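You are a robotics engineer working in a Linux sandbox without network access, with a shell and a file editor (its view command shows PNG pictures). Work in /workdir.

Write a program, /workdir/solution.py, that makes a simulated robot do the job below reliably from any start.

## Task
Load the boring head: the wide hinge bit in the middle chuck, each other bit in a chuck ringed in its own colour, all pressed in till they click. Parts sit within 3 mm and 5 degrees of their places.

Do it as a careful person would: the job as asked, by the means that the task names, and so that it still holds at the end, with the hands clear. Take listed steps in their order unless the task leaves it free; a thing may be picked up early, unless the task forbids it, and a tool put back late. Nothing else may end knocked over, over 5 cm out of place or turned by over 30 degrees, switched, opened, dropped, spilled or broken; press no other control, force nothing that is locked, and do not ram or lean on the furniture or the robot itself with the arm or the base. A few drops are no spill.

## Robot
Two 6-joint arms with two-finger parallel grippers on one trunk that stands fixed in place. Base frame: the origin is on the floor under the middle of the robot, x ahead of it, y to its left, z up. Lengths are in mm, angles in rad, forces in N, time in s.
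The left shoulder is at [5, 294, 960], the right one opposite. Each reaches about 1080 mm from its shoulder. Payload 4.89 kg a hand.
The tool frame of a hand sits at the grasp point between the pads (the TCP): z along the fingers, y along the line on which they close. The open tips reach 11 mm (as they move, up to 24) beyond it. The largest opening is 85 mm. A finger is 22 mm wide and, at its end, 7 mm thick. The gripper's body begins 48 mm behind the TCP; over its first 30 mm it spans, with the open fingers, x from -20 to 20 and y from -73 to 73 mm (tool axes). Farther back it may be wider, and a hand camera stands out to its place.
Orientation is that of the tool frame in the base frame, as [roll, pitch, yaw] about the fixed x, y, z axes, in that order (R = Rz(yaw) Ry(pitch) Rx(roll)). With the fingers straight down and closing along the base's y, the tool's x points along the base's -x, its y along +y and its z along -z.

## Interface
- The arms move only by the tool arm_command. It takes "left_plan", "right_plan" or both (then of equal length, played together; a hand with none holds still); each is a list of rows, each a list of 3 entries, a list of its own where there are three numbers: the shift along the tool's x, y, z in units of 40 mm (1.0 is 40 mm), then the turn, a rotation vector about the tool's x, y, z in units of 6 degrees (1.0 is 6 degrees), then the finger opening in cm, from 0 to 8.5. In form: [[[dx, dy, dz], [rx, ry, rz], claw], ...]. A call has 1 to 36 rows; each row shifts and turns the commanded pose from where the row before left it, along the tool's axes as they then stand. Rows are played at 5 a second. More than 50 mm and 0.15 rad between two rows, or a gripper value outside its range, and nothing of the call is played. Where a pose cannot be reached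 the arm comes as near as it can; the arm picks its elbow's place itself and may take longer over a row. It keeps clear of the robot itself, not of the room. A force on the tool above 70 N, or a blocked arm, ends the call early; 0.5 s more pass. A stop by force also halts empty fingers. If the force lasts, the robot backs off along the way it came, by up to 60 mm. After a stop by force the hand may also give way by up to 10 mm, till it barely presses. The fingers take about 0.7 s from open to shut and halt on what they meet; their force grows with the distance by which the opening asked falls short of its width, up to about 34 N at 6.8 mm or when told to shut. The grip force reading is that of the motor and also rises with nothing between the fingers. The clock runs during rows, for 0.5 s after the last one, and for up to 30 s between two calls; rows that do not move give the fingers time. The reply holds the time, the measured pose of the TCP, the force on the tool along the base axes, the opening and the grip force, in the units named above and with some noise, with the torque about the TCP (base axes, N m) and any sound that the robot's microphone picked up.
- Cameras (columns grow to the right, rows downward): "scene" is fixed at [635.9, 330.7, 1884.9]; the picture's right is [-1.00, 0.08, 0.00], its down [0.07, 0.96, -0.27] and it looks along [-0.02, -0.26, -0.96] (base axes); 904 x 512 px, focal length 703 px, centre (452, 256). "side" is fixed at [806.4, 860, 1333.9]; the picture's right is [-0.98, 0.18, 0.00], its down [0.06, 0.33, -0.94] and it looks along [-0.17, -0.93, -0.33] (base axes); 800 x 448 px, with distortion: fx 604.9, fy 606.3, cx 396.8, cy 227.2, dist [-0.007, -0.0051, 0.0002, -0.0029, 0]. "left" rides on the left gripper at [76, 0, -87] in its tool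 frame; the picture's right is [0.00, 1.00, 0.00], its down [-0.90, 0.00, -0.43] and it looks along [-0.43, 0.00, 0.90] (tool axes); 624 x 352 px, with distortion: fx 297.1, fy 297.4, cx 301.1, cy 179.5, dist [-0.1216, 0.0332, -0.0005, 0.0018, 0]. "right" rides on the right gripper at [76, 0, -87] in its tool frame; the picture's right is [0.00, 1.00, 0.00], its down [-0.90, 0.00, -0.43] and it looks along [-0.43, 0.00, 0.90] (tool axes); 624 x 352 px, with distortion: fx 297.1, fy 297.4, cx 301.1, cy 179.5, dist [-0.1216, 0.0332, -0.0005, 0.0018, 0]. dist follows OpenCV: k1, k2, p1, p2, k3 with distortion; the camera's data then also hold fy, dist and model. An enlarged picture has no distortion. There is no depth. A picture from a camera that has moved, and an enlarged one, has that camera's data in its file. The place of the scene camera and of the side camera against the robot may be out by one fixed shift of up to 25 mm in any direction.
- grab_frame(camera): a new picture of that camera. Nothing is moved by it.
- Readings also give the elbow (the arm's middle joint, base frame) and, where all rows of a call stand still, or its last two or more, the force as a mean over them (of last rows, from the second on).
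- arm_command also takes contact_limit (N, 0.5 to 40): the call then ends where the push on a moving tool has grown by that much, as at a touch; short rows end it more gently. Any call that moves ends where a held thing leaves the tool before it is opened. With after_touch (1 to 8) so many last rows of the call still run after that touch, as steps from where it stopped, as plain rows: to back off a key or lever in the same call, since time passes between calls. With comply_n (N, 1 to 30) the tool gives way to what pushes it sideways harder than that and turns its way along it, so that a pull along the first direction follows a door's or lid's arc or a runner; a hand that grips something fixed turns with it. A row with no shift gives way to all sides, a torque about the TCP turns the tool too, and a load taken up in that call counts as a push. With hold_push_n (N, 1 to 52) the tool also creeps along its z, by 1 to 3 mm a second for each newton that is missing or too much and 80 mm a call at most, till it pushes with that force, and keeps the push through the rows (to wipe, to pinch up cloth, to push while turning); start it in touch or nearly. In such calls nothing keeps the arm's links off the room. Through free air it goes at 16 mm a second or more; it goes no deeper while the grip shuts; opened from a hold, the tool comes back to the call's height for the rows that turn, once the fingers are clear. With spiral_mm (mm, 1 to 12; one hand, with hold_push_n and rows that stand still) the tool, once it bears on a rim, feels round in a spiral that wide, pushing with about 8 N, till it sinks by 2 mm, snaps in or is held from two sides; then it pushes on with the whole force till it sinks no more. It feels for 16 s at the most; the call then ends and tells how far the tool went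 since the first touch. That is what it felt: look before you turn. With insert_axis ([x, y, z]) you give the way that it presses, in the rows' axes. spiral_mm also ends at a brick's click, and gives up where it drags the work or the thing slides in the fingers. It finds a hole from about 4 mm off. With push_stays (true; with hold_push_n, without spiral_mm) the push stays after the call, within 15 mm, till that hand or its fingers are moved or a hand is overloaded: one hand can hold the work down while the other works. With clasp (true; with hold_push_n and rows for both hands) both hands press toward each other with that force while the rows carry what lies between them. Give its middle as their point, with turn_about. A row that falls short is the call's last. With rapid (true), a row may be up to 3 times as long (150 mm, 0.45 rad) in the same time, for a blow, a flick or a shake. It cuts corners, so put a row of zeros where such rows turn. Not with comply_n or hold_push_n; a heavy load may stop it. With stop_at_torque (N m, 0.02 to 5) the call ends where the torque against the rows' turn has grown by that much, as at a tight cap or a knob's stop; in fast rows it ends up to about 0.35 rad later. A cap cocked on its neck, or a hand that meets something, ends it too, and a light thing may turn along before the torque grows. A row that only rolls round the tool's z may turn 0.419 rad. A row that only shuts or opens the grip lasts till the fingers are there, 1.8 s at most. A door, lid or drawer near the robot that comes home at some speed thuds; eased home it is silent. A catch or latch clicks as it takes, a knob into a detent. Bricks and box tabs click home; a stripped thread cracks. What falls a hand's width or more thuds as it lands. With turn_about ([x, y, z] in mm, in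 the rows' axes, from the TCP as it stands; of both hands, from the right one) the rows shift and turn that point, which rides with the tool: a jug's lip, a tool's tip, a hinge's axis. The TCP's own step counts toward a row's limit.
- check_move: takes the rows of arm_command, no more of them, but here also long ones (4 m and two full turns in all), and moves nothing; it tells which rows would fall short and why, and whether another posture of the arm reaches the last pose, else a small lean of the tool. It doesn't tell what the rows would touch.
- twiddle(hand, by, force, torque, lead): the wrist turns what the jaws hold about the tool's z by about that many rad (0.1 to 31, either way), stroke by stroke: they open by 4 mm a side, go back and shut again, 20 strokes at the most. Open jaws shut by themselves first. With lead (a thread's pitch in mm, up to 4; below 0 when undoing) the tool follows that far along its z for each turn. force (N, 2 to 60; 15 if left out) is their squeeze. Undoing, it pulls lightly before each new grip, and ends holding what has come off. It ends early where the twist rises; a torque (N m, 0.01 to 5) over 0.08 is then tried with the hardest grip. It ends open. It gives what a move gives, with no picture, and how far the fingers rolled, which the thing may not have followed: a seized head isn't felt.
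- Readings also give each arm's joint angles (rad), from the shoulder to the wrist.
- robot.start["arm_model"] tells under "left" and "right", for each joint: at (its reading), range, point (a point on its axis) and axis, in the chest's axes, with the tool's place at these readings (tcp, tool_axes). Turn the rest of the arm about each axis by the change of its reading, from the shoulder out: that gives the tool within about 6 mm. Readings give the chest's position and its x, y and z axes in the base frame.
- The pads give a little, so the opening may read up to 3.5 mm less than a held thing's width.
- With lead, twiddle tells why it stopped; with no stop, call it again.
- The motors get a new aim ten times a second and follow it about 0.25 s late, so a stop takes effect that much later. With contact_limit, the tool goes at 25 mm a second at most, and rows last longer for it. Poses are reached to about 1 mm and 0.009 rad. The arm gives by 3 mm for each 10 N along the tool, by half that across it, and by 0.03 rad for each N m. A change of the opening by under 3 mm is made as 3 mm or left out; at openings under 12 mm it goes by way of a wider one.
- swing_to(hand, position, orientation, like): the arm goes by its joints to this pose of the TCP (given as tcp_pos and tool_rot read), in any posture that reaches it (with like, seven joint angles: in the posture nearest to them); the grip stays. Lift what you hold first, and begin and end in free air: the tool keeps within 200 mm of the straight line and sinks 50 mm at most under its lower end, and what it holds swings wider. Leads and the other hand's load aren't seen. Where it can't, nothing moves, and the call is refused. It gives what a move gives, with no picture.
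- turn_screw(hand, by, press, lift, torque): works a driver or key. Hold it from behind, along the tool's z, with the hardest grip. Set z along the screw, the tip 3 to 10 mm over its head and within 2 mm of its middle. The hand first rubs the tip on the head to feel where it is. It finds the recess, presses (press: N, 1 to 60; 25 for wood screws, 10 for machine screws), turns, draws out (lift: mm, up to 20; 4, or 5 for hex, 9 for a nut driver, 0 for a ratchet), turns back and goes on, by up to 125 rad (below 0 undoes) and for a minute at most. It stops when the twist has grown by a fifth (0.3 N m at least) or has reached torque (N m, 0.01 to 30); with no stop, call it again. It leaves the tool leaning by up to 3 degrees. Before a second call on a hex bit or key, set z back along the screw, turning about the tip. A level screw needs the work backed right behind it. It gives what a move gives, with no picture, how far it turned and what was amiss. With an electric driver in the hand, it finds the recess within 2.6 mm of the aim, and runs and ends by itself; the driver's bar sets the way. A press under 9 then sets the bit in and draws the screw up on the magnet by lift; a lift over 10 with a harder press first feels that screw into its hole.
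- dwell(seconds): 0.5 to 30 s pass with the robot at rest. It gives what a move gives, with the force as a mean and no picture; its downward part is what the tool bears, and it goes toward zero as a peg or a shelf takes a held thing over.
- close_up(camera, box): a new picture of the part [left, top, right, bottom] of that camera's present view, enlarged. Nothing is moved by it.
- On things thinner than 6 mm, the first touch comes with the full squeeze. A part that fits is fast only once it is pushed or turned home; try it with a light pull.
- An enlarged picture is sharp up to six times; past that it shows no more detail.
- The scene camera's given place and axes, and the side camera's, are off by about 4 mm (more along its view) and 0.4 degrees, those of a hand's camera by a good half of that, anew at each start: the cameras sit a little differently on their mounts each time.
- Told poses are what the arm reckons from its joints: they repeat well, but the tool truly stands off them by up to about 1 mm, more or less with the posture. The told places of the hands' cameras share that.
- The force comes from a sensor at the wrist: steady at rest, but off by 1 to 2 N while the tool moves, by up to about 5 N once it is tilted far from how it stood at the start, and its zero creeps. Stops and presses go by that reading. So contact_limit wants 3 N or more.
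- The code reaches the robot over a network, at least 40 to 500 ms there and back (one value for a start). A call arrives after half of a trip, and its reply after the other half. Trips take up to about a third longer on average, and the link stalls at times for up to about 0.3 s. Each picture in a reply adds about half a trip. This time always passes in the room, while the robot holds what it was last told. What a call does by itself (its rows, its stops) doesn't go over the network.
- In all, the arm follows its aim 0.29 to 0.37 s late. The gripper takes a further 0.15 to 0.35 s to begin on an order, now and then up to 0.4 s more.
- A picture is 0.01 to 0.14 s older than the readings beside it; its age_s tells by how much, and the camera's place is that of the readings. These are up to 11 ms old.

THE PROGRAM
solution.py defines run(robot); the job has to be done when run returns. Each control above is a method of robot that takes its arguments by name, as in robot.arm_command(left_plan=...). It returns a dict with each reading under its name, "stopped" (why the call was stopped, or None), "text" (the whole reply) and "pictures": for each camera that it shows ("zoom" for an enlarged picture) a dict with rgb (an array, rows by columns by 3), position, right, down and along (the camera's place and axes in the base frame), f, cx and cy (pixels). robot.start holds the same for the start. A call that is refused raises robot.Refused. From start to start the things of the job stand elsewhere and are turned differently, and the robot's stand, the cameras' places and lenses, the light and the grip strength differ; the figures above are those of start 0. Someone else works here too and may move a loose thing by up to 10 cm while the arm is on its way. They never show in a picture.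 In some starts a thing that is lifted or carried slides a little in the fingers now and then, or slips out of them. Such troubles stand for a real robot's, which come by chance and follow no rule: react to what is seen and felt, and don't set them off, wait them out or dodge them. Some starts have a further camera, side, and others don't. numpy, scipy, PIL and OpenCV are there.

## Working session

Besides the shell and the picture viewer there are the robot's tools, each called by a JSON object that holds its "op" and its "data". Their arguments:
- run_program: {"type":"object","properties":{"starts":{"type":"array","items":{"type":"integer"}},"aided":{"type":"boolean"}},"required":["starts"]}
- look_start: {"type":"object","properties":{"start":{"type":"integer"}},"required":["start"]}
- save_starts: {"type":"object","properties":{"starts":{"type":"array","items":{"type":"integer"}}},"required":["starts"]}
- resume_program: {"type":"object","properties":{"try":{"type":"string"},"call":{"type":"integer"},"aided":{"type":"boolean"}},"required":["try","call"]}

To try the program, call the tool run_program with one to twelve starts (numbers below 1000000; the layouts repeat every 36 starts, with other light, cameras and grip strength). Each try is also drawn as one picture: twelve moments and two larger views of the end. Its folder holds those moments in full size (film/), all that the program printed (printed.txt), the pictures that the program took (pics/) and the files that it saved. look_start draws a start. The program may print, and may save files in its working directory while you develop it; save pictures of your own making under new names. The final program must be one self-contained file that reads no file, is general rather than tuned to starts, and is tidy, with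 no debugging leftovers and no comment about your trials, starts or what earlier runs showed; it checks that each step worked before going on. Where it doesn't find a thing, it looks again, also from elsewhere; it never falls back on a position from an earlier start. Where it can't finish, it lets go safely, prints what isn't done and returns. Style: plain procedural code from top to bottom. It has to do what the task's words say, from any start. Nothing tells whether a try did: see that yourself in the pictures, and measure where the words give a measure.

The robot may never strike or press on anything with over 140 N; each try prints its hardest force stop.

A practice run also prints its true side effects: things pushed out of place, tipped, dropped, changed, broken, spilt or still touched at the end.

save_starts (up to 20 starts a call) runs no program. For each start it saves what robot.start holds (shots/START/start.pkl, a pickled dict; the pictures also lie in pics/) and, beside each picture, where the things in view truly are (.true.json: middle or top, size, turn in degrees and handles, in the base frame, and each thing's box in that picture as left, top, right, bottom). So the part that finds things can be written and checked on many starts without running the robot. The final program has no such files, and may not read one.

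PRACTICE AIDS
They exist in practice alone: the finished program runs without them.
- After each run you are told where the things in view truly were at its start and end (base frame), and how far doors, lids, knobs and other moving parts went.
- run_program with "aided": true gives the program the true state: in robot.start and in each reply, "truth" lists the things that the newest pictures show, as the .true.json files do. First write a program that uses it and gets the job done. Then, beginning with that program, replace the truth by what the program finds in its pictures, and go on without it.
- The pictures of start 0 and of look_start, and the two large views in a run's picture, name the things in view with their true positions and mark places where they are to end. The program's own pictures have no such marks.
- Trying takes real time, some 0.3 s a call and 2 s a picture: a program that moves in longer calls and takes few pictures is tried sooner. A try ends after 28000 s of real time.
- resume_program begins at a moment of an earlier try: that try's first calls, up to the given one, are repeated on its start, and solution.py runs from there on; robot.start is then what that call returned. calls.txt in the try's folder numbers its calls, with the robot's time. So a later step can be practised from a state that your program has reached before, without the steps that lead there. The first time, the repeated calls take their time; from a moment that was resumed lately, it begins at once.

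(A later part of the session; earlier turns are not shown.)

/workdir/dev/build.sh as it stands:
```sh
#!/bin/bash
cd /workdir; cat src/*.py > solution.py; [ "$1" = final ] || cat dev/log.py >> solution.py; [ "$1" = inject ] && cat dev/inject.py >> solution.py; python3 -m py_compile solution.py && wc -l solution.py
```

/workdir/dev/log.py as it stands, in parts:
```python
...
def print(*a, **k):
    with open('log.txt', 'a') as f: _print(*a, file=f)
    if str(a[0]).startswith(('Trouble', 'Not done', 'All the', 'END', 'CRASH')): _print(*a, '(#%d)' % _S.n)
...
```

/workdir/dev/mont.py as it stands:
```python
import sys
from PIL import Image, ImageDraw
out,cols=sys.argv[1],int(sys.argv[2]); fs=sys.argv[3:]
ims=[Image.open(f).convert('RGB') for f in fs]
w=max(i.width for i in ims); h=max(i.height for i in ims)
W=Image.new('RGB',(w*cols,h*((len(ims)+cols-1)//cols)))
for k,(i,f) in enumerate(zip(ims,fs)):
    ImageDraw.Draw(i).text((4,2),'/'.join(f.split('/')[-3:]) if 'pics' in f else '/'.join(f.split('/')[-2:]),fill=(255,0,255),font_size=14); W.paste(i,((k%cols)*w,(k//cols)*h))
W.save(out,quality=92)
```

View /workdir/dev/m.jpg

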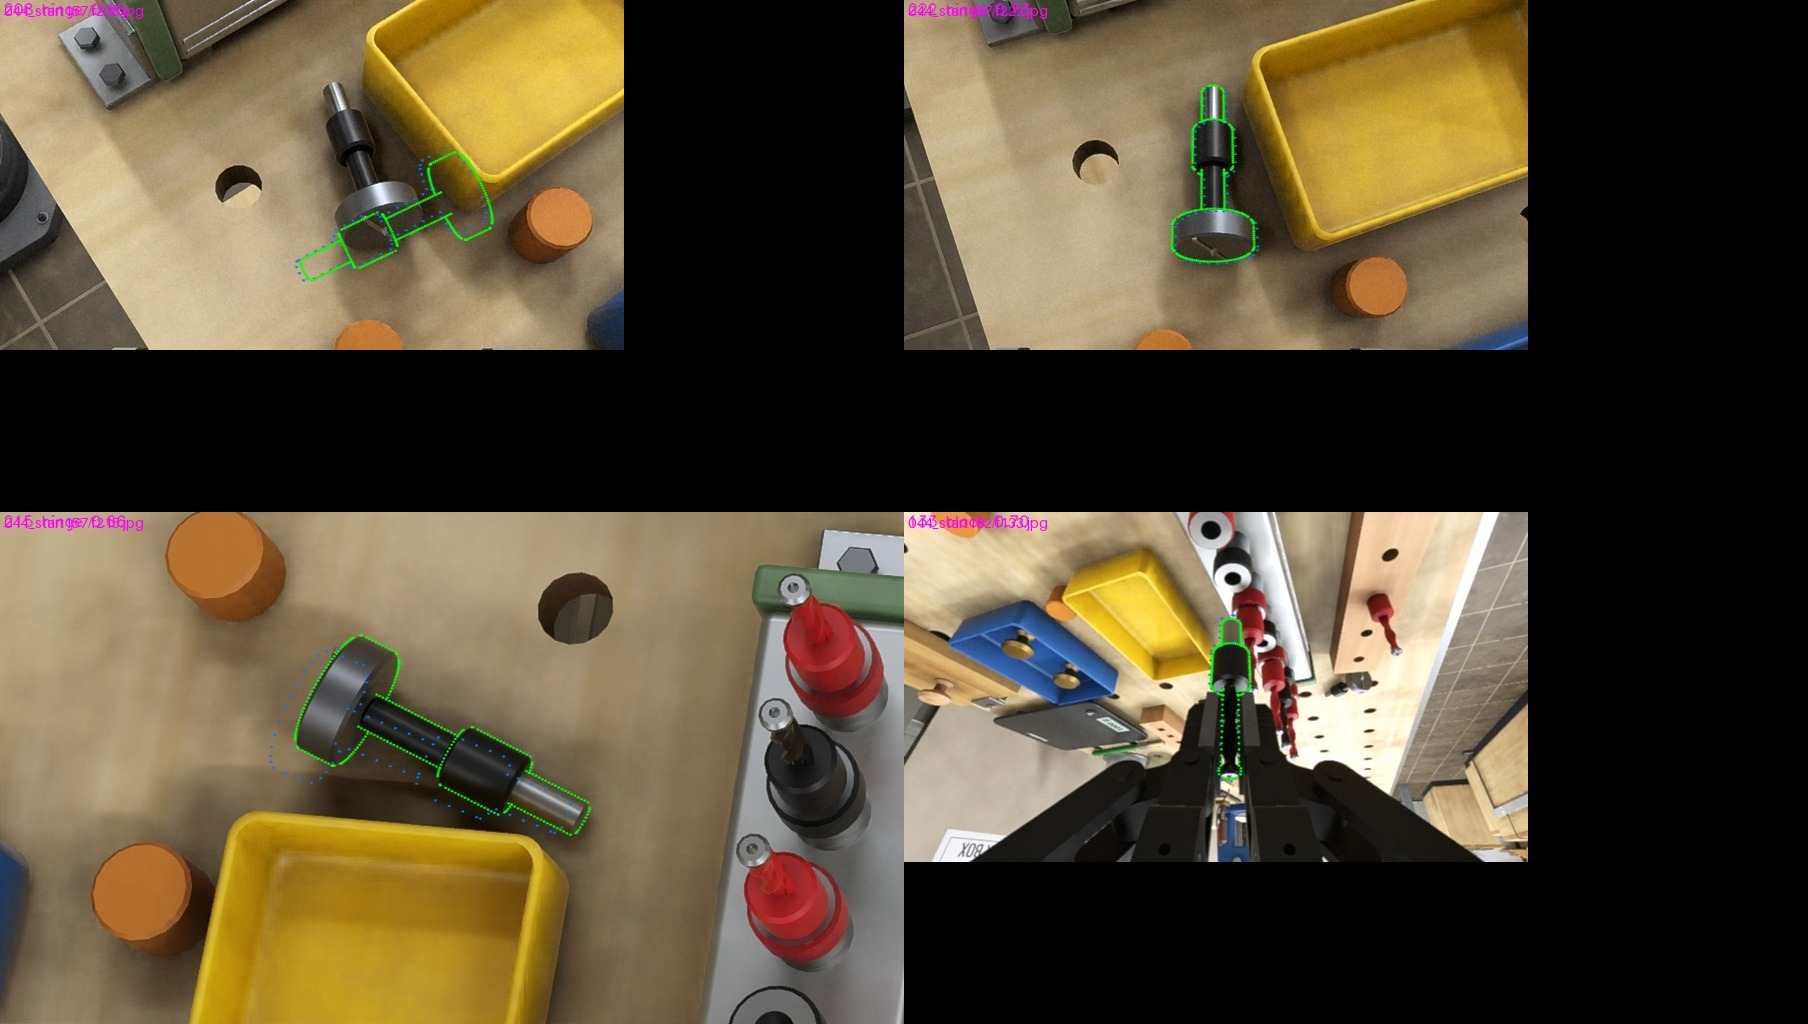

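```bash
cd /workdir; cat src/30_vision.py src/35_fit.py
```

```text
# ---------------------------------------------------------------- pictures

def project(pic, points):
    """Pixel places of points; those behind the camera land far outside the picture."""
    d = np.asarray(points, float) - pic["position"]
    depth = np.maximum(d @ pic["along"], 1e-3)
    x, y = np.clip(d @ pic["right"] / depth, -1.6, 1.6), np.clip(d @ pic["down"] / depth, -1.6, 1.6)
    if "dist" in pic:
        k1, k2, p1, p2, k3 = pic["dist"]
        r2 = x * x + y * y
        k = 1 + r2 * (k1 + r2 * (k2 + r2 * k3))
        x, y = (x * k + 2 * p1 * x * y + p2 * (r2 + 2 * x * x),
                y * k + 2 * p2 * x * y + p1 * (r2 + 2 * y * y))
    return np.stack([x * pic["f"] + pic["cx"] - 0.5, y * pic.get("fy", pic["f"]) + pic["cy"] - 0.5], -1)


def in_picture(pic, pixels, border=1):
    return ((pixels >= border) & (pixels < np.array(pic["rgb"].shape[1::-1]) - 1 - border)).all(-1)


def sample(image, pixels):
    pixels = np.asarray(pixels, np.float32)
    return cv2.remap(image, pixels[..., 0], pixels[..., 1], cv2.INTER_LINEAR, borderMode=cv2.BORDER_REPLICATE)


def pixels_per_mm(pic, point):
    return pic["f"] / np.linalg.norm(point - pic["position"])


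def grid(middle, half, z):
    """The points of a level square at 1 mm steps; the first index runs along x."""
    steps = np.arange(-half, half + 1.0)
    return np.stack(np.broadcast_arrays(middle[0] + steps[:, None], middle[1] + steps[None, :], z), -1)


def top_view(pic, points):
    """The picture's colours at the points of a grid, and which of these it shows."""
    middle = points[len(points) // 2, len(points) // 2]
    image = cv2.GaussianBlur(pic["rgb"], (0, 0), max(0.3, 0.4 * pixels_per_mm(pic, middle)))
    pixels = project(pic, points)
    return sample(image, pixels), in_picture(pic, pixels)


def disc(radius):
    steps = np.arange(-int(radius), int(radius) + 1)
    return (np.hypot(steps[:, None], steps[None, :]) <= radius).astype(np.uint8)


def disc_mean(image, radius):
    return cv2.filter2D(image.astype(np.float32), -1, disc(radius) / disc(radius).sum())


def shifted(image, offset):
    """The image read at this offset from each of its places."""
    matrix = np.float32([[1, 0, -offset[1]], [0, 1, -offset[0]]])
    return cv2.warpAffine(image, matrix, image.shape[::-1], flags=cv2.INTER_NEAREST)


def ring_values(image, radius):
    return np.array([shifted(image, radius * level(a)) for a in compass(12)])


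def white_gains(pic, head):
    """The gains of the three channels that make the top of the head's case grey."""
    points = row_of(*head, 200, 1.0)[:, None] + np.outer(np.arange(-18, 19), level(head[1] + np.pi / 2))
    colours = sample(pic["rgb"], project(pic, points - CHUCK_LENGTH * UP)).reshape(-1, 3) + 1
    lit = colours[colours[:, 1] >= np.percentile(colours[:, 1], 40)]
    return np.median(lit[:, 1:2] / lit, 0)


def redness(rgb):
    return (rgb[..., 0] - rgb[..., 1:].max(-1)) / (rgb[..., 0] + 25)


def wood_level(rgb, shown):
    """The brightness of the bench's wood in the green channel."""
    wood = shown & (rgb[..., 0] > 1.12 * rgb[..., 2]) & (redness(rgb) < 0.25)
    return float(np.percentile(rgb[..., 1][wood], 70)) if wood.sum() > 200 else 200.0


def dimness(rgb, wood):
    """1 on red or black paint and in holes, 0 on wood."""
    return ramp(rgb[..., 1] / wood, 0.58, 0.33).astype(np.float32)


def best_row(response, points, count, pitch):
    """Score, middle and heading of the row of evenly spaced peaks in a response over a grid."""
    response = cv2.GaussianBlur(cv2.dilate(response.astype(np.float32), disc(2)), (0, 0), 1.2)
    best = (-np.inf, None, None)
    for heading in np.radians(np.arange(-90, 90, 1.0)):
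        total = sum(shifted(response, p) for p in row_of(np.zeros(3), heading, count, pitch)) / count
        place = np.unravel_index(total.argmax(), total.shape)
        if total[place] > best[0]:
            best = (float(total[place]), points[place], heading)
    return best


def bore_response(pic, points):
    """Over a grid on the chucks' tops: how like a dark bore in a bright face."""
    rgb, shown = top_view(pic, points)
    light = np.log(rgb.max(-1) + 12)
    return ramp(np.sort(ring_values(disc_mean(light, 1), 7.5), 0)[1] - disc_mean(light, 3), 0, 0.7) * shown


def search_head(pic, middle, half, bench):
    points = grid(middle, half, bench + CHUCK_HEIGHT)
    return best_row(bore_response(pic, points), points, CHUCKS, CHUCK_PITCH)


def slot_responses(pic, points):
    """Over a grid: how like the underside of an upright dowel bit's collar, how like an empty hole, and how red."""
    rgb, shown = top_view(pic, points)
    wood = wood_level(rgb, shown)
    collar = [top_view(pic, points + rise * UP)[0] for rise in (2, 10, 18)]
    bit = np.mean([ring_values(dimness(layer, wood), 6.7).mean(0) for layer in collar], 0)
    bit = bit - 1.2 * np.maximum(ring_values(dimness(rgb, wood), 14).mean(0) - 0.15, 0)
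    red = disc_mean(np.mean([redness(layer) for layer in collar], 0), 7)
    light = np.log(rgb[..., 1] + 12)
    hole = (np.sort(ring_values(light, 8.5), 0)[2] - disc_mean(light, 3)) / 0.7
    return np.clip(bit, 0, 1) * shown, np.clip(hole, 0, 1) * shown, red


def search_rack(pic, middle, half, bench):
    """The rack's row of slots, each with a standing bit or an empty hole: score, rack, and the kind in each slot."""
    points = grid(middle, half, bench + RACK_HEIGHT)
    bit, hole, red = slot_responses(pic, points)
    score, middle, heading = best_row(np.maximum(bit, hole), points, SLOTS, SLOT_PITCH)
    # Holes in the bench may carry the row on: the rack is the stretch of it with the same wood round each slot.
    slots = row_of(middle, heading, SLOTS + 4, SLOT_PITCH)
    bit, hole, red = ([(image * (length(points - slot) < 5)).max() for slot in slots] for image in (bit, hole, red))
    rounds = sample(pic["rgb"], project(pic, slots[:, None] + 19 * level(compass(36))))
    tints = np.array([np.median(redness(rgb[rgb[:, 1] >= np.median(rgb[:, 1])])) for rgb in rounds])
    alike = ramp(np.abs(tints - np.median(tints[2:-2])), 0.055, 0.015)
    first = np.convolve(np.maximum(bit, hole) * (1 + alike), np.ones(SLOTS), "valid").argmax()
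    kinds = [None if full < 0.5 else "red" if tint > 0.25 else "black" for full, tint in zip(bit, red)]
    return score, (slots[first + SLOTS // 2], heading), kinds[first:first + SLOTS]


def hidden_from(eye, points, solids):
    """Which points of a grid these solids hide from this eye."""
    hidden, z = np.zeros(points.shape[:2], np.uint8), points[0, 0, 2]
    for middle, axes, half, is_round in solids:
        rim = level(compass(8)) if is_round else np.sign(level(compass(4) + np.pi / 4))
        corners = middle + (np.vstack([rim + UP, rim - UP]) * half) @ axes.T
        if z < corners[:, 2].max() < eye[2] - 10:
            shadow = eye + (corners - eye) * ((eye[2] - z) / (eye[2] - np.maximum(corners[:, 2:], z)))
            cv2.fillConvexPoly(hidden, cv2.convexHull(np.round(shadow - points[0, 0])[:, 1::-1].astype(np.int32)), 1)
    return hidden > 0


def search_lying(pic, kind, points, solids, count, lean=0):
    """The likeliest places of a bit that lies on this grid, flat or leaning, as (score, bit)."""
    model = lying_bit(kind, np.zeros(3), 0.0, 0.0, lean)
    # Each part: stations along the bit, what it is made of, offsets across it, and its weight.
    parts = [((5, 14), "shank", (0,), 0.75), ((25, 30, 35), "paint", (-4, 4), 1.0), ((46, 53, 60), "paint", (0,), 1.5),
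             ((72,), "disc", (-12, -6, 0, 6, 12), 1.0) if kind == "hinge" else ((67, 72), "paint", (0,), 1.0)]
    probes = []
    for stations, stuff, offsets, weight in parts:
        layer = points + (model.foot[2] + np.mean(stations) * model.axis[2]) * UP
        rgb, shown = top_view(pic, layer)
        shown &= ~hidden_from(pic["position"], layer, solids)
        wood = wood_level(rgb, shown)
        dim, dark = dimness(rgb, wood), dimness(rgb, 0.7 * wood)
        warmth = (rgb[..., 0] - rgb[..., 2]) / (rgb.max(-1) + 25)
        plain, grey = ramp(warmth, -0.35, -0.2), ramp(warmth, 0.22, 0.1)
        red = ramp(redness(rgb), 0.25, 0.45)
        likeness = {"paint": red if kind == "red" else dark * (1 - red), "shank": grey * (1 - dark),
                    "disc": np.maximum(dim, grey)}[stuff]
        inside = disc_mean(np.where(shown, likeness * plain, 0.5), 2)
        outside = disc_mean(np.where(shown, plain * (1 - np.maximum(dark, grey * (0.3 + 0.7 * dim))), 0.7), 2)
        for along in stations:
            probes += [(inside, along, across, weight) for across in offsets]
            probes += [(outside, along, side * (radius_at(kind, along) + 5), 0.75) for side in (-1, 1)]
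        if stuff != "paint":
            probes.append((outside, -6 if stuff == "shank" else 91, 0, 1.0))
    total = sum(probe[3] for probe in probes)
    found = []
    for heading in compass(60):
        ahead, left = level(heading) * model.axis[0], level(heading + np.pi / 2)
        score = sum(weight / total * shifted(image, (along - 40) * ahead + across * left)
                    for image, along, across, weight in probes)
        place = np.unravel_index(score.argmax(), score.shape)
        found.append((float(score[place]), lying_bit(kind, points[place], heading, points[place][2], lean)))
    best = []
    for score, bit in sorted(found, key=lambda entry: -entry[0]):
        if all(length(bit.foot - other.foot) > 25 for _, other in best):
            best.append((score, bit))
    return best[:count]


def search_standing(pic, kind, points, solids):
    """The likeliest place of a dowel bit that stands on its foot on this grid, as (score, bit)."""
    bit, _, red = slot_responses(pic, points + SHANK * UP)
    score = bit * ((red > 0.25) == (kind == "red")) * ~hidden_from(pic["position"], points + 30 * UP, solids)
    place = np.unravel_index(score.argmax(), score.shape)
    return float(score[place]), make_bit(kind, points[place], UP)


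def bare_bench(pic, points, head, solids):
    """Over a grid on the bench: the biggest patch as warm in colour as the wood round the head, or paler in glare."""
    rgb, shown = top_view(pic, points)
    shown &= ~hidden_from(pic["position"], points, solids) & (redness(rgb) < 0.2)
    light, warmth = rgb[..., 1], disc_mean(rgb[..., 0] - rgb[..., 2], 2)
    wood = shown & (length((points - head[0])[..., :2]) < 150) & (warmth > 0.1 * (light + 40))
    if wood.sum() < 500:
        return np.zeros(shown.shape, np.uint8)
    light, warmth = light / np.median(light[wood]), warmth / np.median(warmth[wood])
    bare = shown & (light > 0.65) & (warmth * np.maximum(light, 1) ** 3 > 0.7) & (warmth < 1.5 * light)
    patches, _ = ndimage.label(ndimage.binary_opening(bare, disc(5)))
    return np.uint8(patches == 1 + np.bincount(patches.ravel(), minlength=2)[1:].argmax())


def bench_outline(pic, head, solids):
    """The corners of the bench's top, as far as it is seen round the head."""
    points = grid(head[0], 400, head[0][2] - CHUCK_HEIGHT)
    seen = np.vstack([points[bare_bench(pic, points, head, solids) > 0], circles(head[0][None], 120)[0]])
    return cv2.convexHull(np.float32(seen[:, :2]))


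def free_places(pic, bit, head, solids):
    """Places for a bit to lie on bare bench, well inside its edges; a few for each heading."""
    bench = head[0][2] - CHUCK_HEIGHT
    points = grid((head[0] + bit.foot) / 2, 300, bench)
    patch = bare_bench(pic, points, head, solids)
    if not patch.any():
        return []
    top = cv2.fillConvexPoly(np.zeros_like(patch), cv2.convexHull(cv2.findNonZero(patch)), 1)
    room, inland = (np.float32(ndimage.distance_transform_edt(area)) for area in (patch, top))
    far = length(points - bit.foot) / 25 + np.maximum(length(points[..., :2]) - 820, 0) / 12
    places = []
    for heading in compass(18):
        ahead, left = level(heading), level(heading + np.pi / 2)
        least = np.min([shifted(room, along * ahead + across * left) for along, across in
                        ((-40, 0), (-25, 0), (-10, -10), (-10, 10), (10, 0), (32, 0), (32, -20), (32, 20))], 0)
        exposed = sum(np.maximum(80 - shifted(inland, along * ahead), 0) for along in (-32, 32)) / 10
        score = np.where(least > 9, np.minimum(least, 20) - far - exposed, -np.inf)
        for _ in range(2):
            place = np.unravel_index(score.argmax(), score.shape)
            if score[place] > -np.inf:
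                places.append(lying_bit(bit.kind, points[place], heading, bench))
            score[length(points - points[place]) < 60] = -np.inf
    return places


# ---------------------------------------------------------------- fitting outlines to edges

def bit_outline(kind, foot, axis, eye):
    """Points and tangents of the outline that a bit shows to this eye."""
    profile = SHAPE[kind]
    sight = eye - foot
    toward = unit(sight - (sight @ axis) * axis)
    aside = np.cross(axis, toward)
    points, tangents = [], []
    for (start, radius), (end, _) in zip(profile, profile[1:]):
        if end - start > 1.9:
            lean = np.arccos(min(radius / max(sight @ toward, 1e-6), 1.0))
            for side in (-1, 1):
                along = np.arange(start + 1, end - 0.5, 1.0 if radius > 4 else 2.5)[:, None]
                points.append(foot + along * axis + radius * (np.cos(lean) * toward + side * np.sin(lean) * aside))
                tangents.append(np.broadcast_to(side * axis, points[-1].shape))
    steps = np.diff(profile, axis=0)
    for (along, radius), before, after in zip(profile[1:], steps, steps[1:]):
        angles = np.linspace(0, 2 * np.pi, int(6 * radius), endpoint=False)[:, None]
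        out = np.cos(angles) * toward + np.sin(angles) * aside
        rim = foot + along * axis + radius * out
        faces = [((eye - rim) * (step[0] * out - step[1] * axis)).sum(-1) > 0 for step in (before, after)]
        points.append(rim[faces[0] != faces[1]])
        tangents.append((np.cross(axis, out) * np.where(faces[0], -1, 1)[:, None])[faces[0] != faces[1]])
    points, tangents = np.concatenate(points), np.concatenate(tangents)
    rays = points[:, None] + unit(eye - points)[:, None] * np.arange(1.0, 70.0, 1.5)[:, None] - foot
    along = rays @ axis
    free = (np.linalg.norm(rays - along[..., None] * axis, axis=-1) > radius_at(kind, along) - 0.2).all(1)
    return points[free], tangents[free]


def circles(middles, radius):
    """Points and tangents of level circles."""
    angles = compass(24)
    return ((middles[:, None] + radius * level(angles)).reshape(-1, 3),
            np.tile(level(angles + np.pi / 2), (len(middles), 1)))


def edge_profiles(pic, points, tangents, motions):
    """For each outline point in view: the edges across it, and how far each motion moves it across."""
    pixels = project(pic, points)
    keep = in_picture(pic, pixels, 3)
    points, tangents, pixels, motions = points[keep], tangents[keep], pixels[keep], motions[:, keep]
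    if not keep.any():
        return np.zeros((0, len(EDGE_OFFSETS))), np.zeros((0, len(motions)))
    scale = pixels_per_mm(pic, points.mean(0))
    ahead = unit(project(pic, points + 0.1 * tangents) - pixels)
    across = ahead[:, ::-1] * (1, -1)
    moves = ((project(pic, points + 0.01 * motions) - pixels) * across).sum(-1).T * 100 / scale
    image = cv2.GaussianBlur(pic["rgb"], (0, 0), max(0.6, 0.15 * scale))
    line = pixels[:, None] + across[:, None] * (EDGE_OFFSETS * scale)[:, None]
    colours = sum(sample(image, line + ahead[:, None] * step * scale) for step in (-1.0, -0.5, 0.0, 0.5, 1.0)) / 5
    slopes = ndimage.gaussian_filter1d(colours, 0.2 / EDGE_STEP, axis=1, order=1) / EDGE_STEP
    peaks = length(slopes) == ndimage.maximum_filter1d(length(slopes), 5, axis=1)
    slope = length(slopes / np.sqrt(colours + 4)) * max(0.5, 1.75 / scale)
    return peaks * slope ** 2 / (slope ** 2 + 1.5 ** 2), moves


def fit_outline(pic, outline, origin, axes, twists, shrinking=0.5):
    """Move a pose so that its outline lies on the edges in a picture.

    outline(origin, axes) gives points and tangents. Each twist (shift, turn about the origin) is a
    way in which the pose may be off, and how far; blur may also shrink the outline all round.
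    Returns the pose and the share of the outline that found an edge.
    """
    rng = np.random.default_rng(0)
    twists = np.array(twists, float).reshape(-1, 6)
    count = len(twists) + 1
    done, share = np.zeros(count), 0.0
    for spread, widths in ((0.55, (1.6, 1.2, 0.9, 0.6)), (0.15, (0.7, 0.5, 0.35)), (0.05, (0.35, 0.25, 0.25, 0.25))):
        points, tangents = outline(origin, axes)
        motions = twists[:, None, :3] + np.cross(twists[:, None, 3:], points - origin)
        edges, moves = edge_profiles(pic, points, tangents, motions)
        if len(edges) < 40:
            return origin, axes, 0.0
        moves = np.c_[moves, np.full(len(moves), shrinking)]
        best, cover = np.zeros(count), np.eye(count) * spread ** 2
        for width in widths:
            taps = np.arange(-int(3 * width / EDGE_STEP), int(3 * width / EDGE_STEP) + 1)
            near = np.max([np.roll(edges, tap, 1) * np.exp(-0.5 * (tap * EDGE_STEP / width) ** 2) for tap in taps], 0)
            tries = np.vstack([best, rng.multivariate_normal(best, cover, 4000 if spread > 0.5 else 1000)])
            steps = np.round((tries @ moves.T + done[-1] * shrinking) / EDGE_STEP).astype(int)
            cells = np.clip(steps + len(EDGE_OFFSETS) // 2, 0, len(EDGE_OFFSETS) - 1)
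            shares = near[np.arange(len(near)), cells].mean(1)
            order = np.argsort(0.03 * ((tries + done) ** 2).sum(1) - shares)
            best, share = tries[order[0]], shares[order[0]]
            cover = 2 * np.cov(tries[order[:40]].T) + np.eye(count) * 1e-5
        done += best
        origin, axes = origin + best[:-1] @ twists[:, :3], turn(best[:-1] @ twists[:, 3:]) @ axes
    return origin, axes, float(share)


def shift(vector):
    return np.r_[vector, 0, 0, 0]


def swing(axis, degrees):
    return np.r_[0, 0, 0, np.radians(degrees) * axis]


def in_sight(points, eye, solids, margin=-0.5):
    rays = points[:, None] + unit(eye - points)[:, None] * np.arange(1.0, 130.0, 4.0)[:, None]
    return clearance(rays, 0, solids, 2.0) > margin


def fit_bit(pic, bit, twists, solids, pivot=40.0):
    """Fit a bit, turning it about a point this far along it. Returns the bit and the fit's share."""
    def outline(origin, way):
        points, tangents = bit_outline(bit.kind, origin - pivot * way, way, pic["position"])
        seen = in_sight(points, pic["position"], solids)
        return points[seen], tangents[seen]
    origin, axis, share = fit_outline(pic, outline, bit.foot + pivot * bit.axis, bit.axis, twists)
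    return make_bit(bit.kind, origin - pivot * axis, axis), share


def fit_loose(pic, bit, solids):
    """Fit a bit that stands upright at a known height, one that lies, or one that leans with its lower end set down."""
    if stands(bit):
        return fit_bit(pic, bit, [shift(6 * level(0.0)), shift(6 * level(np.pi / 2))], solids)
    pivot, play = (40 - 38 * np.sign(bit.axis[2]), 8) if abs(bit.axis[2]) > 0.27 else (40, 4)
    twists = [shift(5 * level(0.0)), shift(5 * level(np.pi / 2)), shift((2.5 if bit.kind == "hinge" else 1.5) * UP),
              swing(UP, 6.5), swing(unit(np.cross(UP, bit.axis)), play)]
    guesses = [make_bit(bit.kind, bit.foot + along * level(heading_of(bit.axis)), bit.axis) for along in (0, -7, 7)]
    return max((fit_bit(pic, guess, twists, solids, pivot) for guess in guesses), key=lambda fit: fit[1])


def fit_head(pic, head, reach):
    """Fit the row of bores. Returns the head and the fit's share."""
    def outline(middle, way):
        return circles(row_of(middle, heading_of(way), CHUCKS, CHUCK_PITCH), BORE)
    twists = [shift(reach * way) for way in np.eye(3)] + [swing(UP, reach / 3)]
    middle, way, share = fit_outline(pic, outline, head[0], level(head[1]), twists)
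    return (middle, heading_of(way)), share


def fit_rack(pic, rack, filled):
    """Fit the row of slots, each with a standing bit or an empty hole. Returns the rack and the fit's share."""
    def outline(middle, way):
        parts = [bit_outline("red", slot - SHANK * UP, UP, pic["position"]) if full else circles(slot[None], BORE)
                 for slot, full in zip(row_of(middle, heading_of(way), SLOTS, SLOT_PITCH), filled)]
        points, tangents = (np.concatenate(part) for part in zip(*parts))
        return points[points[:, 2] > middle[2] - 0.1], tangents[points[:, 2] > middle[2] - 0.1]
    twists = [shift(4 * level(0.0)), shift(4 * level(np.pi / 2)), swing(UP, 2)]
    middle, way, share = fit_outline(pic, outline, rack[0], level(rack[1]), twists)
    return (middle, heading_of(way)), share


def fit_fingers(pic, pose, opening):
    """Fit the edges of the two pads. Returns where the picture puts the TCP, and the fit's share."""
    tip, points, tangents = tip_reach(opening), [], []
    for y in (-opening / 2, opening / 2):
        points += [(x, y, tip) for x in np.arange(-7, 7.5)] + [(-11, y, tip - back) for back in np.arange(5, 20)]
        points += [(8.4, y + np.sign(y) * out, tip) for out in np.arange(2, 7, 0.5)]
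        tangents += [(1, 0, 0)] * 15 + [(0, 0, 1)] * 15 + [(0, 1, 0)] * 10

    def outline(origin, axes):
        return origin + np.array(points) @ axes.T, np.array(tangents) @ axes.T
    position, _, share = fit_outline(pic, outline, *pose, [shift(5 * way) for way in np.eye(3)], shrinking=0)
    return position, share


def paint_at(pic, points):
    colours = sample(pic["rgb"], project(pic, points[None]))
    return "red" if np.mean(redness(colours) > 0.25) > 0.3 else "black"


def ring_paint(pic, chuck):
    """The colour of a chuck's ring, on the side that faces the camera."""
    facing = heading_of(pic["position"] - chuck) + np.radians(np.arange(-80, 81, 10.0))
    return paint_at(pic, np.vstack([chuck + 11.5 * level(facing) - depth * UP for depth in (3, 5, 7)]))


def bit_paint(pic, bit, solids):
    """The colour of a dowel bit, where nothing hides it."""
    points = bit.foot + np.outer(np.arange(24.0, 72.0), bit.axis)
    return paint_at(pic, np.vstack([points[-1], points[in_sight(points, pic["position"], solids, 1.5)]]))
```

```bash
cd /workdir; cat > dev/t52.py <<'E'
import glob,re,collections
H=collections.Counter(); 
for f in sorted(glob.glob('runs/0[234]*_start*/log.txt')):
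    run=int(f.split('/')[1][:3])
    if run not in (23,30,31,39,43,44): continue
    for part in open(f).read().split('LOAD ')[1:]:
        L=[l for l in part.split('\n') if re.match(r'\s+#\d+ t',l)]
        rounds=[]; i=0
        while i<len(L):
            if ' rows 5 at' in L[i] and i>1 and ' rows 0 at' in L[i-1] and 'contact_limit' in L[i-2]:
                n=1
                while i+n<len(L) and ' rows 7 at' in L[i+n]: n+=1
                rounds.append(n); i+=n
            else: i+=1
        if len(rounds)>1 or rounds and rounds[0]>18: print(f.split('/')[1],'chuck',part[0],rounds,'snap' in part)
        if rounds: H[min(rounds[0],36)]+=1
print(sorted(H.items()))
E
python3 dev/t52.py
```

```text
030_start115 chuck 3 [2, 1] True
030_start295 chuck 1 [35, 2] True
044_start162 chuck 1 [35, 33] True
[(1, 354), (2, 53), (3, 34), (4, 11), (5, 19), (6, 4), (7, 6), (8, 5), (9, 3), (13, 4), (15, 2), (18, 1), (35, 2)]
```

```bash
cd /workdir; cp -r src dev/src_v44; dev/build.sh final; python3 - <<'E'
import ast,re,collections
s=open('solution.py').read(); t=ast.parse(s)
names=collections.Counter(n.id for n in ast.walk(t) if isinstance(n,ast.Name) and isinstance(n.ctx,ast.Load))
top=[n.name for n in t.body if isinstance(n,ast.FunctionDef)]+[x.id for n in t.body if isinstance(n,ast.Assign) for x in ast.walk(n.targets[0]) if isinstance(x,ast.Name)]
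print('unused top',[n for n in top if not names[n]]); print('dup',[n for n,c in collections.Counter(top).items() if c>1])
for f in t.body:
    if isinstance(f,ast.FunctionDef):
        ld={n.id for n in ast.walk(f) if isinstance(n,ast.Name) and isinstance(n.ctx,ast.Load)}
        st={n.id for n in ast.walk(f) if isinstance(n,ast.Name) and isinstance(n.ctx,ast.Store)}|{a.arg for a in f.args.args}
        if st-ld-{'_'}: print(f.name,st-ld-{'_'})
print(max(map(len,s.split('\n'))), re.findall(r'open\(|pickle|truth|print\(',s))
E
cp solution.py dev/final_v44.py; grep -n "#" solution.py | grep -v -- "----" | cut -c1-160
```

```text
1461 solution.py
unused top ['run']
dup []
120 ['print(', 'print(']
17:# The parts. A bit is a stack of rods (from, to, radius); its profile is (distance from the foot, radius).
30:# A fallen bit may lean on the rack or the head, at about one of these angles (degrees, tip up).
33:# The arms: TCP to wrist centre, the wrist's link, its sideways offset, the stretched arm, the last joint.
37:# A bit may slide this far out of the fingers, so it is carried this high over the rack and the chucks.
40:# Otherwise it is carried low, just over whatever may lie on the bench, and climbs at this slope.
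43:# A shank feels for its bore by dips this long, at these spots (along the hand's view, across it).
48:# Edges are sought at these distances across an expected outline; a bit counts as seen if this share of it finds one.
346:        # Where no target allows loading, one with the disc turned toward the robot is a step on the way.
585:    # Holes in the bench may carry the row on: the rack is the stretch of it with the same wood round each slot.
611:    # Each part: stations along the bit, what it is made of, offsets across it, and its weight.
1174:        # The hinge bit has the same stem: it is found first, so that it is not taken for a dowel bit.
1453:        # From the far end, so that the hand never leans over a loaded bit, and the wide bit last.
```

{"op": "run_program", "data": {"starts": [167,168,169,170,171,172,173,174,175,176,177,178]}}

```text
start 167: the program ran to its end; ended at 467 s after 209 calls; force stops 0; side effects: none; picture: runs/045_start167/film.png
truly, at the start (base frame, mm): red dowel bit middle [809.0, 120.0, 949.0], turned -48.0 degrees; black dowel bit middle [707.0, 28.0, 949.0], turned -48.0 degrees; red dowel bit middle [775.0, 89.0, 949.0], turned -48.0 degrees; hinge bit middle [854.0, 218.0, 912.0], turned -160.0 degrees; red dowel bit middle [672.0, -3.0, 949.0], turned -48.0 degrees; black dowel bit middle [844.0, 150.0, 949.0], turned -48.0 degrees; red dowel bit middle [741.0, 58.0, 949.0], turned -48.0 degrees
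truly, at the end (base frame, mm): red dowel bit middle [716.0, -75.0, 1007.0], turned -37.0 degrees; black dowel bit middle [830.0, 38.0, 1007.0], turned -30.0 degrees; red dowel bit middle [762.0, -30.0, 1007.0], turned -52.0 degrees; hinge bit middle [785.0, -7.0, 1006.0], turned -130.0 degrees; red dowel bit middle [853.0, 61.0, 1007.0], turned -43.0 degrees; black dowel bit middle [740.0, -52.0, 1007.0], turned -42.0 degrees; red dowel bit middle [807.0, 15.0, 1007.0], turned -34.0 degrees
Trouble: the bit is not in the fingers
All the bits have clicked in.

start 168: the program ran to its end; ended at 426 s after 207 calls; force stops 0; side effects: none; picture: runs/045_start168/film.png
truly, at the start (base frame, mm): red dowel bit middle [772.0, 129.0, 949.0], turned -50.0 degrees; black dowel bit middle [666.0, 41.0, 949.0], turned -50.0 degrees; red dowel bit middle [737.0, 100.0, 949.0], turned -50.0 degrees; hinge bit middle [819.0, 228.0, 912.0], turned 63.0 degrees; red dowel bit middle [631.0, 11.0, 949.0], turned -50.0 degrees; black dowel bit middle [807.0, 159.0, 949.0], turned -50.0 degrees; red dowel bit middle [701.0, 70.0, 949.0], turned -50.0 degrees; bit block middle [737.0, 100.0, 915.0], turned -140.0 degrees
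truly, at the end (base frame, mm): red dowel bit middle [752.0, -40.0, 1007.0], turned -16.0 degrees; black dowel bit middle [866.0, 73.0, 1007.0], turned -6.0 degrees; red dowel bit middle [797.0, 6.0, 1007.0], turned -55.0 degrees; hinge bit middle [820.0, 28.0, 1006.0], turned -145.0 degrees; red dowel bit middle [888.0, 96.0, 1007.0], turned -35.0 degrees; black dowel bit middle [775.0, -17.0, 1007.0], turned 41.0 degrees; red dowel bit middle [843.0, 51.0, 1007.0], turned -2.0 degrees
All the bits have clicked in.

start 169: the program ran to its end; ended at 439 s after 202 calls; force stops 0; side effects: none; picture: runs/045_start169/film.png
truly, at the start (base frame, mm): red dowel bit middle [742.0, 50.0, 949.0], turned -44.0 degrees; black dowel bit middle [647.0, -49.0, 949.0], turned -44.0 degrees; red dowel bit middle [710.0, 17.0, 949.0], turned -44.0 degrees; hinge bit middle [872.0, 103.0, 912.0], turned 138.0 degrees; red dowel bit middle [615.0, -83.0, 949.0], turned -44.0 degrees; black dowel bit middle [774.0, 83.0, 949.0], turned -44.0 degrees; red dowel bit middle [679.0, -16.0, 949.0], turned -44.0 degrees; bit block middle [710.0, 17.0, 915.0], turned -134.0 degrees; bench dog middle [826.0, -300.0, 898.0], turned -45.0 degrees
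truly, at the end (base frame, mm): red dowel bit middle [717.0, -145.0, 1007.0], turned -37.0 degrees; black dowel bit middle [830.0, -32.0, 1007.0], turned -29.0 degrees; red dowel bit middle [762.0, -100.0, 1007.0], turned -54.0 degrees; hinge bit middle [785.0, -77.0, 1006.0], turned -78.0 degrees; red dowel bit middle [853.0, -10.0, 1007.0], turned -44.0 degrees; black dowel bit middle [740.0, -123.0, 1007.0], turned -58.0 degrees; red dowel bit middle [808.0, -55.0, 1007.0], turned -34.0 degrees
All the bits have clicked in.

start 170: the program ran to its end; ended at 471 s after 210 calls; force stops 0; side effects: none; picture: runs/045_start170/film.png
truly, at the start (base frame, mm): red dowel bit middle [812.0, 36.0, 949.0], turned -50.0 degrees; black dowel bit middle [706.0, -53.0, 949.0], turned -50.0 degrees; red dowel bit middle [777.0, 6.0, 949.0], turned -50.0 degrees; hinge bit middle [853.0, 128.0, 912.0], turned 170.0 degrees; red dowel bit middle [671.0, -82.0, 949.0], turned -50.0 degrees; black dowel bit middle [848.0, 65.0, 949.0], turned -50.0 degrees; red dowel bit middle [742.0, -23.0, 949.0], turned -50.0 degrees; bit block middle [777.0, 6.0, 915.0], turned -140.0 degrees
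truly, at the end (base frame, mm): red dowel bit middle [752.0, -181.0, 1007.0], turned -39.0 degrees; black dowel bit middle [865.0, -68.0, 1007.0], turned -39.0 degrees; red dowel bit middle [797.0, -136.0, 1007.0], turned -60.0 degrees; hinge bit middle [820.0, -113.0, 1006.0], turned -52.0 degrees; red dowel bit middle [888.0, -45.0, 1007.0], turned -54.0 degrees; black dowel bit middle [775.0, -158.0, 1007.0], turned -55.0 degrees; red dowel bit middle [843.0, -90.0, 1007.0], turned -35.0 degrees
All the bits have clicked in.

start 171: the program ran to its end; ended at 421 s after 205 calls; force stops 0; side effects: none; picture: runs/045_start171/film.png
truly, at the start (base frame, mm): red dowel bit middle [790.0, 243.0, 949.0], turned -44.0 degrees; black dowel bit middle [694.0, 143.0, 949.0], turned -44.0 degrees; red dowel bit middle [758.0, 209.0, 949.0], turned -44.0 degrees; hinge bit middle [797.0, 162.0, 912.0], turned 84.0 degrees; red dowel bit middle [662.0, 110.0, 949.0], turned -44.0 degrees; black dowel bit middle [821.0, 276.0, 949.0], turned -44.0 degrees; red dowel bit middle [726.0, 176.0, 949.0], turned -44.0 degrees; bit block middle [758.0, 209.0, 915.0], turned -134.0 degrees
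truly, at the end (base frame, mm): red dowel bit middle [717.0, -4.0, 1007.0], turned -3.0 degrees; black dowel bit middle [830.0, 109.0, 1007.0], turned -7.0 degrees; red dowel bit middle [762.0, 41.0, 1006.0], turned -58.0 degrees; hinge bit middle [785.0, 63.0, 1006.0], turned -136.0 degrees; red dowel bit middle [853.0, 132.0, 1007.0], turned -48.0 degrees; black dowel bit middle [740.0, 18.0, 1007.0], turned 49.0 degrees; red dowel bit middle [808.0, 86.0, 1007.0], turned -8.0 degrees
All the bits have clicked in.

start 172: the program ran to its end; ended at 440 s after 202 calls; force stops 0; side effects: none; picture: runs/045_start172/film.png
truly, at the start (base frame, mm): red dowel bit middle [800.0, 31.0, 949.0], turned -43.0 degrees; black dowel bit middle [706.0, -70.0, 949.0], turned -43.0 degrees; red dowel bit middle [769.0, -3.0, 949.0], turned -43.0 degrees; hinge bit middle [938.0, 48.0, 912.0], turned -58.0 degrees; red dowel bit middle [675.0, -104.0, 949.0], turned -43.0 degrees; black dowel bit middle [831.0, 64.0, 949.0], turned -43.0 degrees; red dowel bit middle [737.0, -37.0, 949.0], turned -43.0 degrees; bit block middle [769.0, -3.0, 915.0], turned -133.0 degrees
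truly, at the end (base frame, mm): red dowel bit middle [752.0, -181.0, 1007.0], turned -37.0 degrees; black dowel bit middle [865.0, -68.0, 1006.0], turned -29.0 degrees; red dowel bit middle [798.0, -136.0, 1007.0], turned -56.0 degrees; hinge bit middle [820.0, -113.0, 1006.0], turned -147.0 degrees; red dowel bit middle [888.0, -45.0, 1007.0], turned -44.0 degrees; black dowel bit middle [775.0, -158.0, 1007.0], turned -53.0 degrees; red dowel bit middle [843.0, -91.0, 1007.0], turned -35.0 degrees
All the bits have clicked in.

start 173: the program ran to its end; ended at 441 s after 207 calls; force stops 0; side effects: none; picture: runs/045_start173/film.png
truly, at the start (base frame, mm): red dowel bit middle [811.0, 70.0, 949.0], turned -58.0 degrees; black dowel bit middle [694.0, -3.0, 949.0], turned -58.0 degrees; red dowel bit middle [772.0, 46.0, 949.0], turned -58.0 degrees; hinge bit middle [807.0, 128.0, 912.0], turned 77.0 degrees; red dowel bit middle [655.0, -27.0, 949.0], turned -58.0 degrees; black dowel bit middle [850.0, 94.0, 949.0], turned -58.0 degrees; red dowel bit middle [733.0, 22.0, 949.0], turned -58.0 degrees; bit block middle [772.0, 46.0, 915.0], turned -148.0 degrees
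truly, at the end (base frame, mm): red dowel bit middle [717.0, -145.0, 1007.0], turned -35.0 degrees; black dowel bit middle [830.0, -32.0, 1007.0], turned -41.0 degrees; red dowel bit middle [762.0, -100.0, 1007.0], turned -63.0 degrees; hinge bit middle [785.0, -77.0, 1006.0], turned -134.0 degrees; red dowel bit middle [853.0, -10.0, 1007.0], turned -56.0 degrees; black dowel bit middle [739.0, -123.0, 1007.0], turned -41.0 degrees; red dowel bit middle [808.0, -55.0, 1007.0], turned -52.0 degrees
All the bits have clicked in.

start 174: the program ran to its end; ended at 443 s after 205 calls; force stops 0; side effects: none; picture: runs/045_start174/film.png
truly, at the start (base frame, mm): red dowel bit middle [836.0, 183.0, 949.0], turned -48.0 degrees; black dowel bit middle [734.0, 91.0, 949.0], turned -48.0 degrees; red dowel bit middle [802.0, 152.0, 949.0], turned -48.0 degrees; hinge bit middle [910.0, 305.0, 912.0], turned 140.0 degrees; red dowel bit middle [700.0, 60.0, 949.0], turned -48.0 degrees; black dowel bit middle [870.0, 214.0, 949.0], turned -48.0 degrees; red dowel bit middle [768.0, 122.0, 949.0], turned -48.0 degrees
truly, at the end (base frame, mm): red dowel bit middle [752.0, -39.0, 1007.0], turned -10.0 degrees; black dowel bit middle [865.0, 73.0, 1007.0], turned -11.0 degrees; red dowel bit middle [798.0, 6.0, 1007.0], turned -56.0 degrees; hinge bit middle [820.0, 28.0, 1006.0], turned -111.0 degrees; red dowel bit middle [888.0, 96.0, 1007.0], turned -40.0 degrees; black dowel bit middle [775.0, -17.0, 1007.0], turned 47.0 degrees; red dowel bit middle [843.0, 51.0, 1007.0], turned -10.0 degrees
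All the bits have clicked in.

start 175: the program ran to its end; ended at 439 s after 198 calls; force stops 0; side effects: none; picture: runs/045_start175/film.png
truly, at the start (base frame, mm): red dowel bit middle [720.0, 175.0, 949.0], turned -48.0 degrees; black dowel bit middle [618.0, 82.0, 949.0], turned -48.0 degrees; red dowel bit middle [686.0, 144.0, 949.0], turned -48.0 degrees; hinge bit middle [792.0, 142.0, 912.0], turned -87.0 degrees; red dowel bit middle [584.0, 51.0, 949.0], turned -48.0 degrees; black dowel bit middle [754.0, 206.0, 949.0], turned -48.0 degrees; red dowel bit middle [652.0, 113.0, 949.0], turned -48.0 degrees; bit block middle [686.0, 144.0, 915.0], turned -138.0 degrees
truly, at the end (base frame, mm): red dowel bit middle [717.0, -4.0, 1007.0], turned -2.0 degrees; black dowel bit middle [830.0, 109.0, 1007.0], turned 5.0 degrees; red dowel bit middle [762.0, 41.0, 1007.0], turned -50.0 degrees; hinge bit middle [785.0, 64.0, 1006.0], turned -170.0 degrees; red dowel bit middle [853.0, 132.0, 1007.0], turned -32.0 degrees; black dowel bit middle [740.0, 19.0, 1007.0], turned 48.0 degrees; red dowel bit middle [807.0, 87.0, 1007.0], turned 0.0 degrees
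All the bits have clicked in.

start 176: the program ran to its end; ended at 440 s after 214 calls; force stops 0; side effects: none; picture: runs/045_start176/film.png
truly, at the start (base frame, mm): red dowel bit middle [739.0, 166.0, 949.0], turned -40.0 degrees; black dowel bit middle [649.0, 61.0, 949.0], turned -40.0 degrees; red dowel bit middle [709.0, 131.0, 949.0], turned -40.0 degrees; hinge bit middle [823.0, 328.0, 912.0], turned 177.0 degrees; red dowel bit middle [619.0, 26.0, 949.0], turned -40.0 degrees; black dowel bit middle [769.0, 201.0, 949.0], turned -40.0 degrees; red dowel bit middle [679.0, 96.0, 949.0], turned -40.0 degrees
truly, at the end (base frame, mm): red dowel bit middle [717.0, -4.0, 1007.0], turned 7.0 degrees; black dowel bit middle [830.0, 109.0, 1007.0], turned 9.0 degrees; red dowel bit middle [762.0, 41.0, 1007.0], turned -44.0 degrees; hinge bit middle [785.0, 64.0, 1006.0], turned -148.0 degrees; red dowel bit middle [852.0, 132.0, 1007.0], turned -30.0 degrees; black dowel bit middle [739.0, 19.0, 1007.0], turned 51.0 degrees; red dowel bit middle [807.0, 86.0, 1007.0], turned 7.0 degrees
All the bits have clicked in.

start 177: the program ran to its end; ended at 481 s after 213 calls; force stops 0; side effects: none; picture: runs/045_start177/film.png
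truly, at the start (base frame, mm): red dowel bit middle [797.0, 30.0, 949.0], turned -50.0 degrees; black dowel bit middle [691.0, -59.0, 949.0], turned -50.0 degrees; red dowel bit middle [761.0, 1.0, 949.0], turned -50.0 degrees; hinge bit middle [889.0, 38.0, 912.0], turned -138.0 degrees; red dowel bit middle [656.0, -88.0, 949.0], turned -50.0 degrees; black dowel bit middle [832.0, 60.0, 949.0], turned -50.0 degrees; red dowel bit middle [726.0, -29.0, 949.0], turned -50.0 degrees
truly, at the end (base frame, mm): red dowel bit middle [681.0, -181.0, 1007.0], turned -34.0 degrees; black dowel bit middle [795.0, -68.0, 1007.0], turned -38.0 degrees; red dowel bit middle [727.0, -136.0, 1007.0], turned -53.0 degrees; hinge bit middle [749.0, -113.0, 1006.0], turned -43.0 degrees; red dowel bit middle [817.0, -45.0, 1007.0], turned -49.0 degrees; black dowel bit middle [704.0, -158.0, 1007.0], turned -55.0 degrees; red dowel bit middle [772.0, -90.0, 1007.0], turned -34.0 degrees
All the bits have clicked in.

start 178: the program ran to its end; ended at 396 s after 201 calls; force stops 0; side effects: none; picture: runs/045_start178/film.png
truly, at the start (base frame, mm): red dowel bit middle [781.0, 230.0, 949.0], turned -43.0 degrees; black dowel bit middle [687.0, 129.0, 949.0], turned -43.0 degrees; red dowel bit middle [750.0, 197.0, 949.0], turned -43.0 degrees; hinge bit middle [877.0, 183.0, 914.0], turned 17.0 degrees; red dowel bit middle [656.0, 96.0, 949.0], turned -43.0 degrees; black dowel bit middle [812.0, 264.0, 949.0], turned -43.0 degrees; red dowel bit middle [718.0, 163.0, 949.0], turned -43.0 degrees
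truly, at the end (base frame, mm): red dowel bit middle [717.0, -4.0, 1007.0], turned -2.0 degrees; black dowel bit middle [830.0, 109.0, 1007.0], turned 5.0 degrees; red dowel bit middle [762.0, 41.0, 1006.0], turned -58.0 degrees; hinge bit middle [785.0, 64.0, 1006.0], turned -137.0 degrees; red dowel bit middle [853.0, 132.0, 1007.0], turned -35.0 degrees; black dowel bit middle [740.0, 19.0, 1007.0], turned 54.0 degrees; red dowel bit middle [807.0, 86.0, 1007.0], turned 4.0 degrees
All the bits have clicked in.
```

```bash
cd /workdir; ls runs/045_start167 runs/045_start167/film; ls runs/045_start167/pics | tail -8; cat runs/045_start167/calls.txt | grep -n -i "left the tool\|stopp" | head; tail -4 runs/045_start167/calls.txt | cut -c1-200
```

```text
runs/045_start167:
calls.txt
film
film.png
pics
printed.txt
solution.py

runs/045_start167/film:
00_0s.png
01_23s.png
02_46s.png
03_75s.png
04_113s.png
05_144s.png
06_202s.png
07_260s.png
08_313s.png
09_365s.png
10_422s.png
11_467s.png
215_zoom.json
215_zoom.png
223_zoom.json
223_zoom.png
231_zoom.json
231_zoom.png
246_zoom.json
246_zoom.png
206 458.0 s arm_command
207 460.2 s arm_command
208 460.4 s close_up
209 466.5 s arm_command
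```

View /workdir/runs/045_start167/film.png

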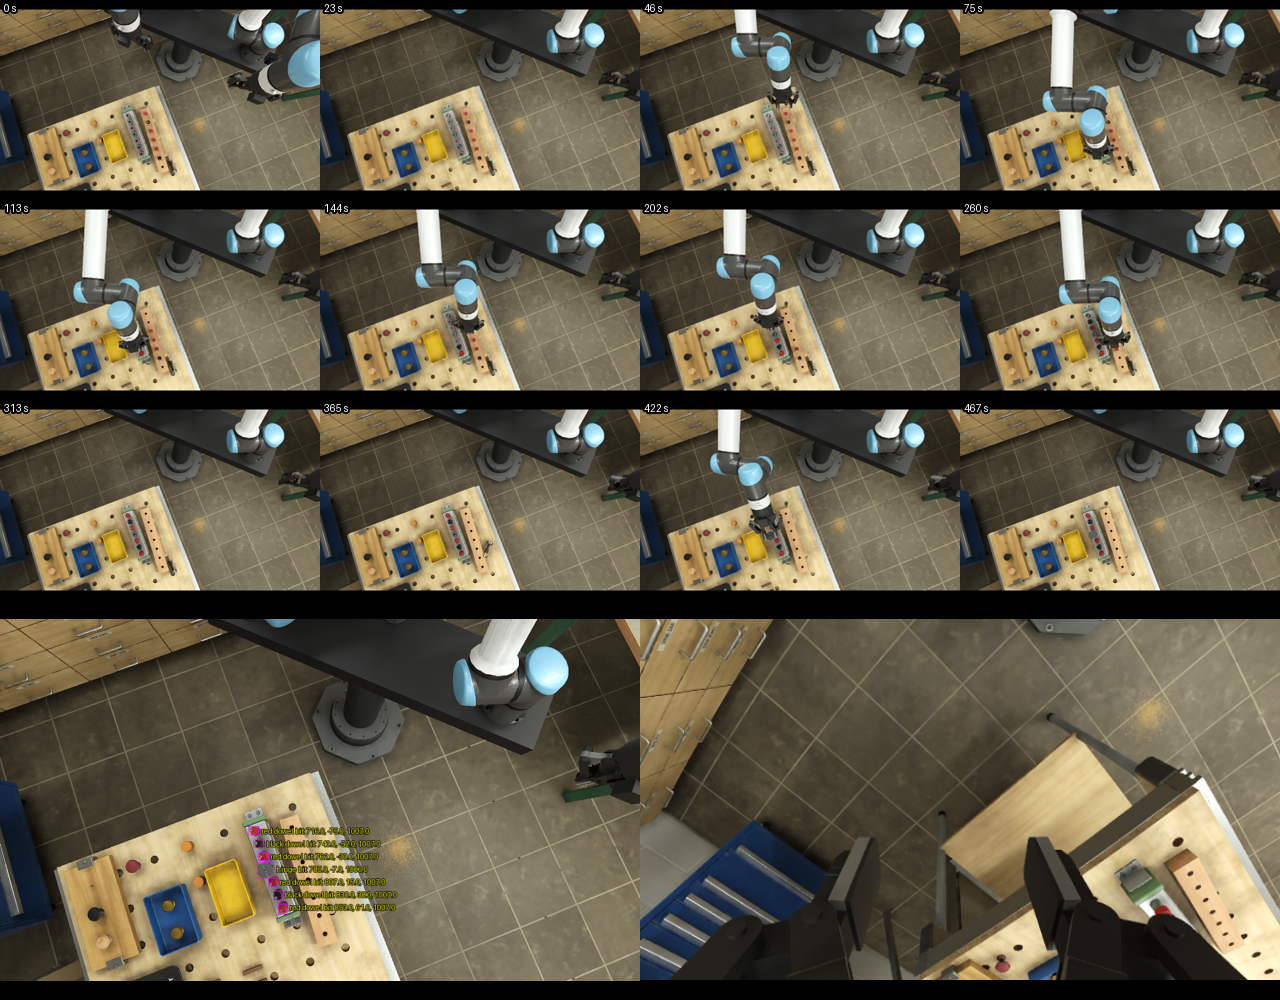

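```bash
cd /workdir; fs=$(for s in $(seq 167 178); do ls runs/045_start$s/pics/*_zoom.png | tail -1; done); python3 dev/mont.py dev/m.jpg 3 $fs; python3 -c "
from PIL import Image
i=Image.open('dev/m.jpg'); print(i.size)"
```

```text
(1872, 1400)
```

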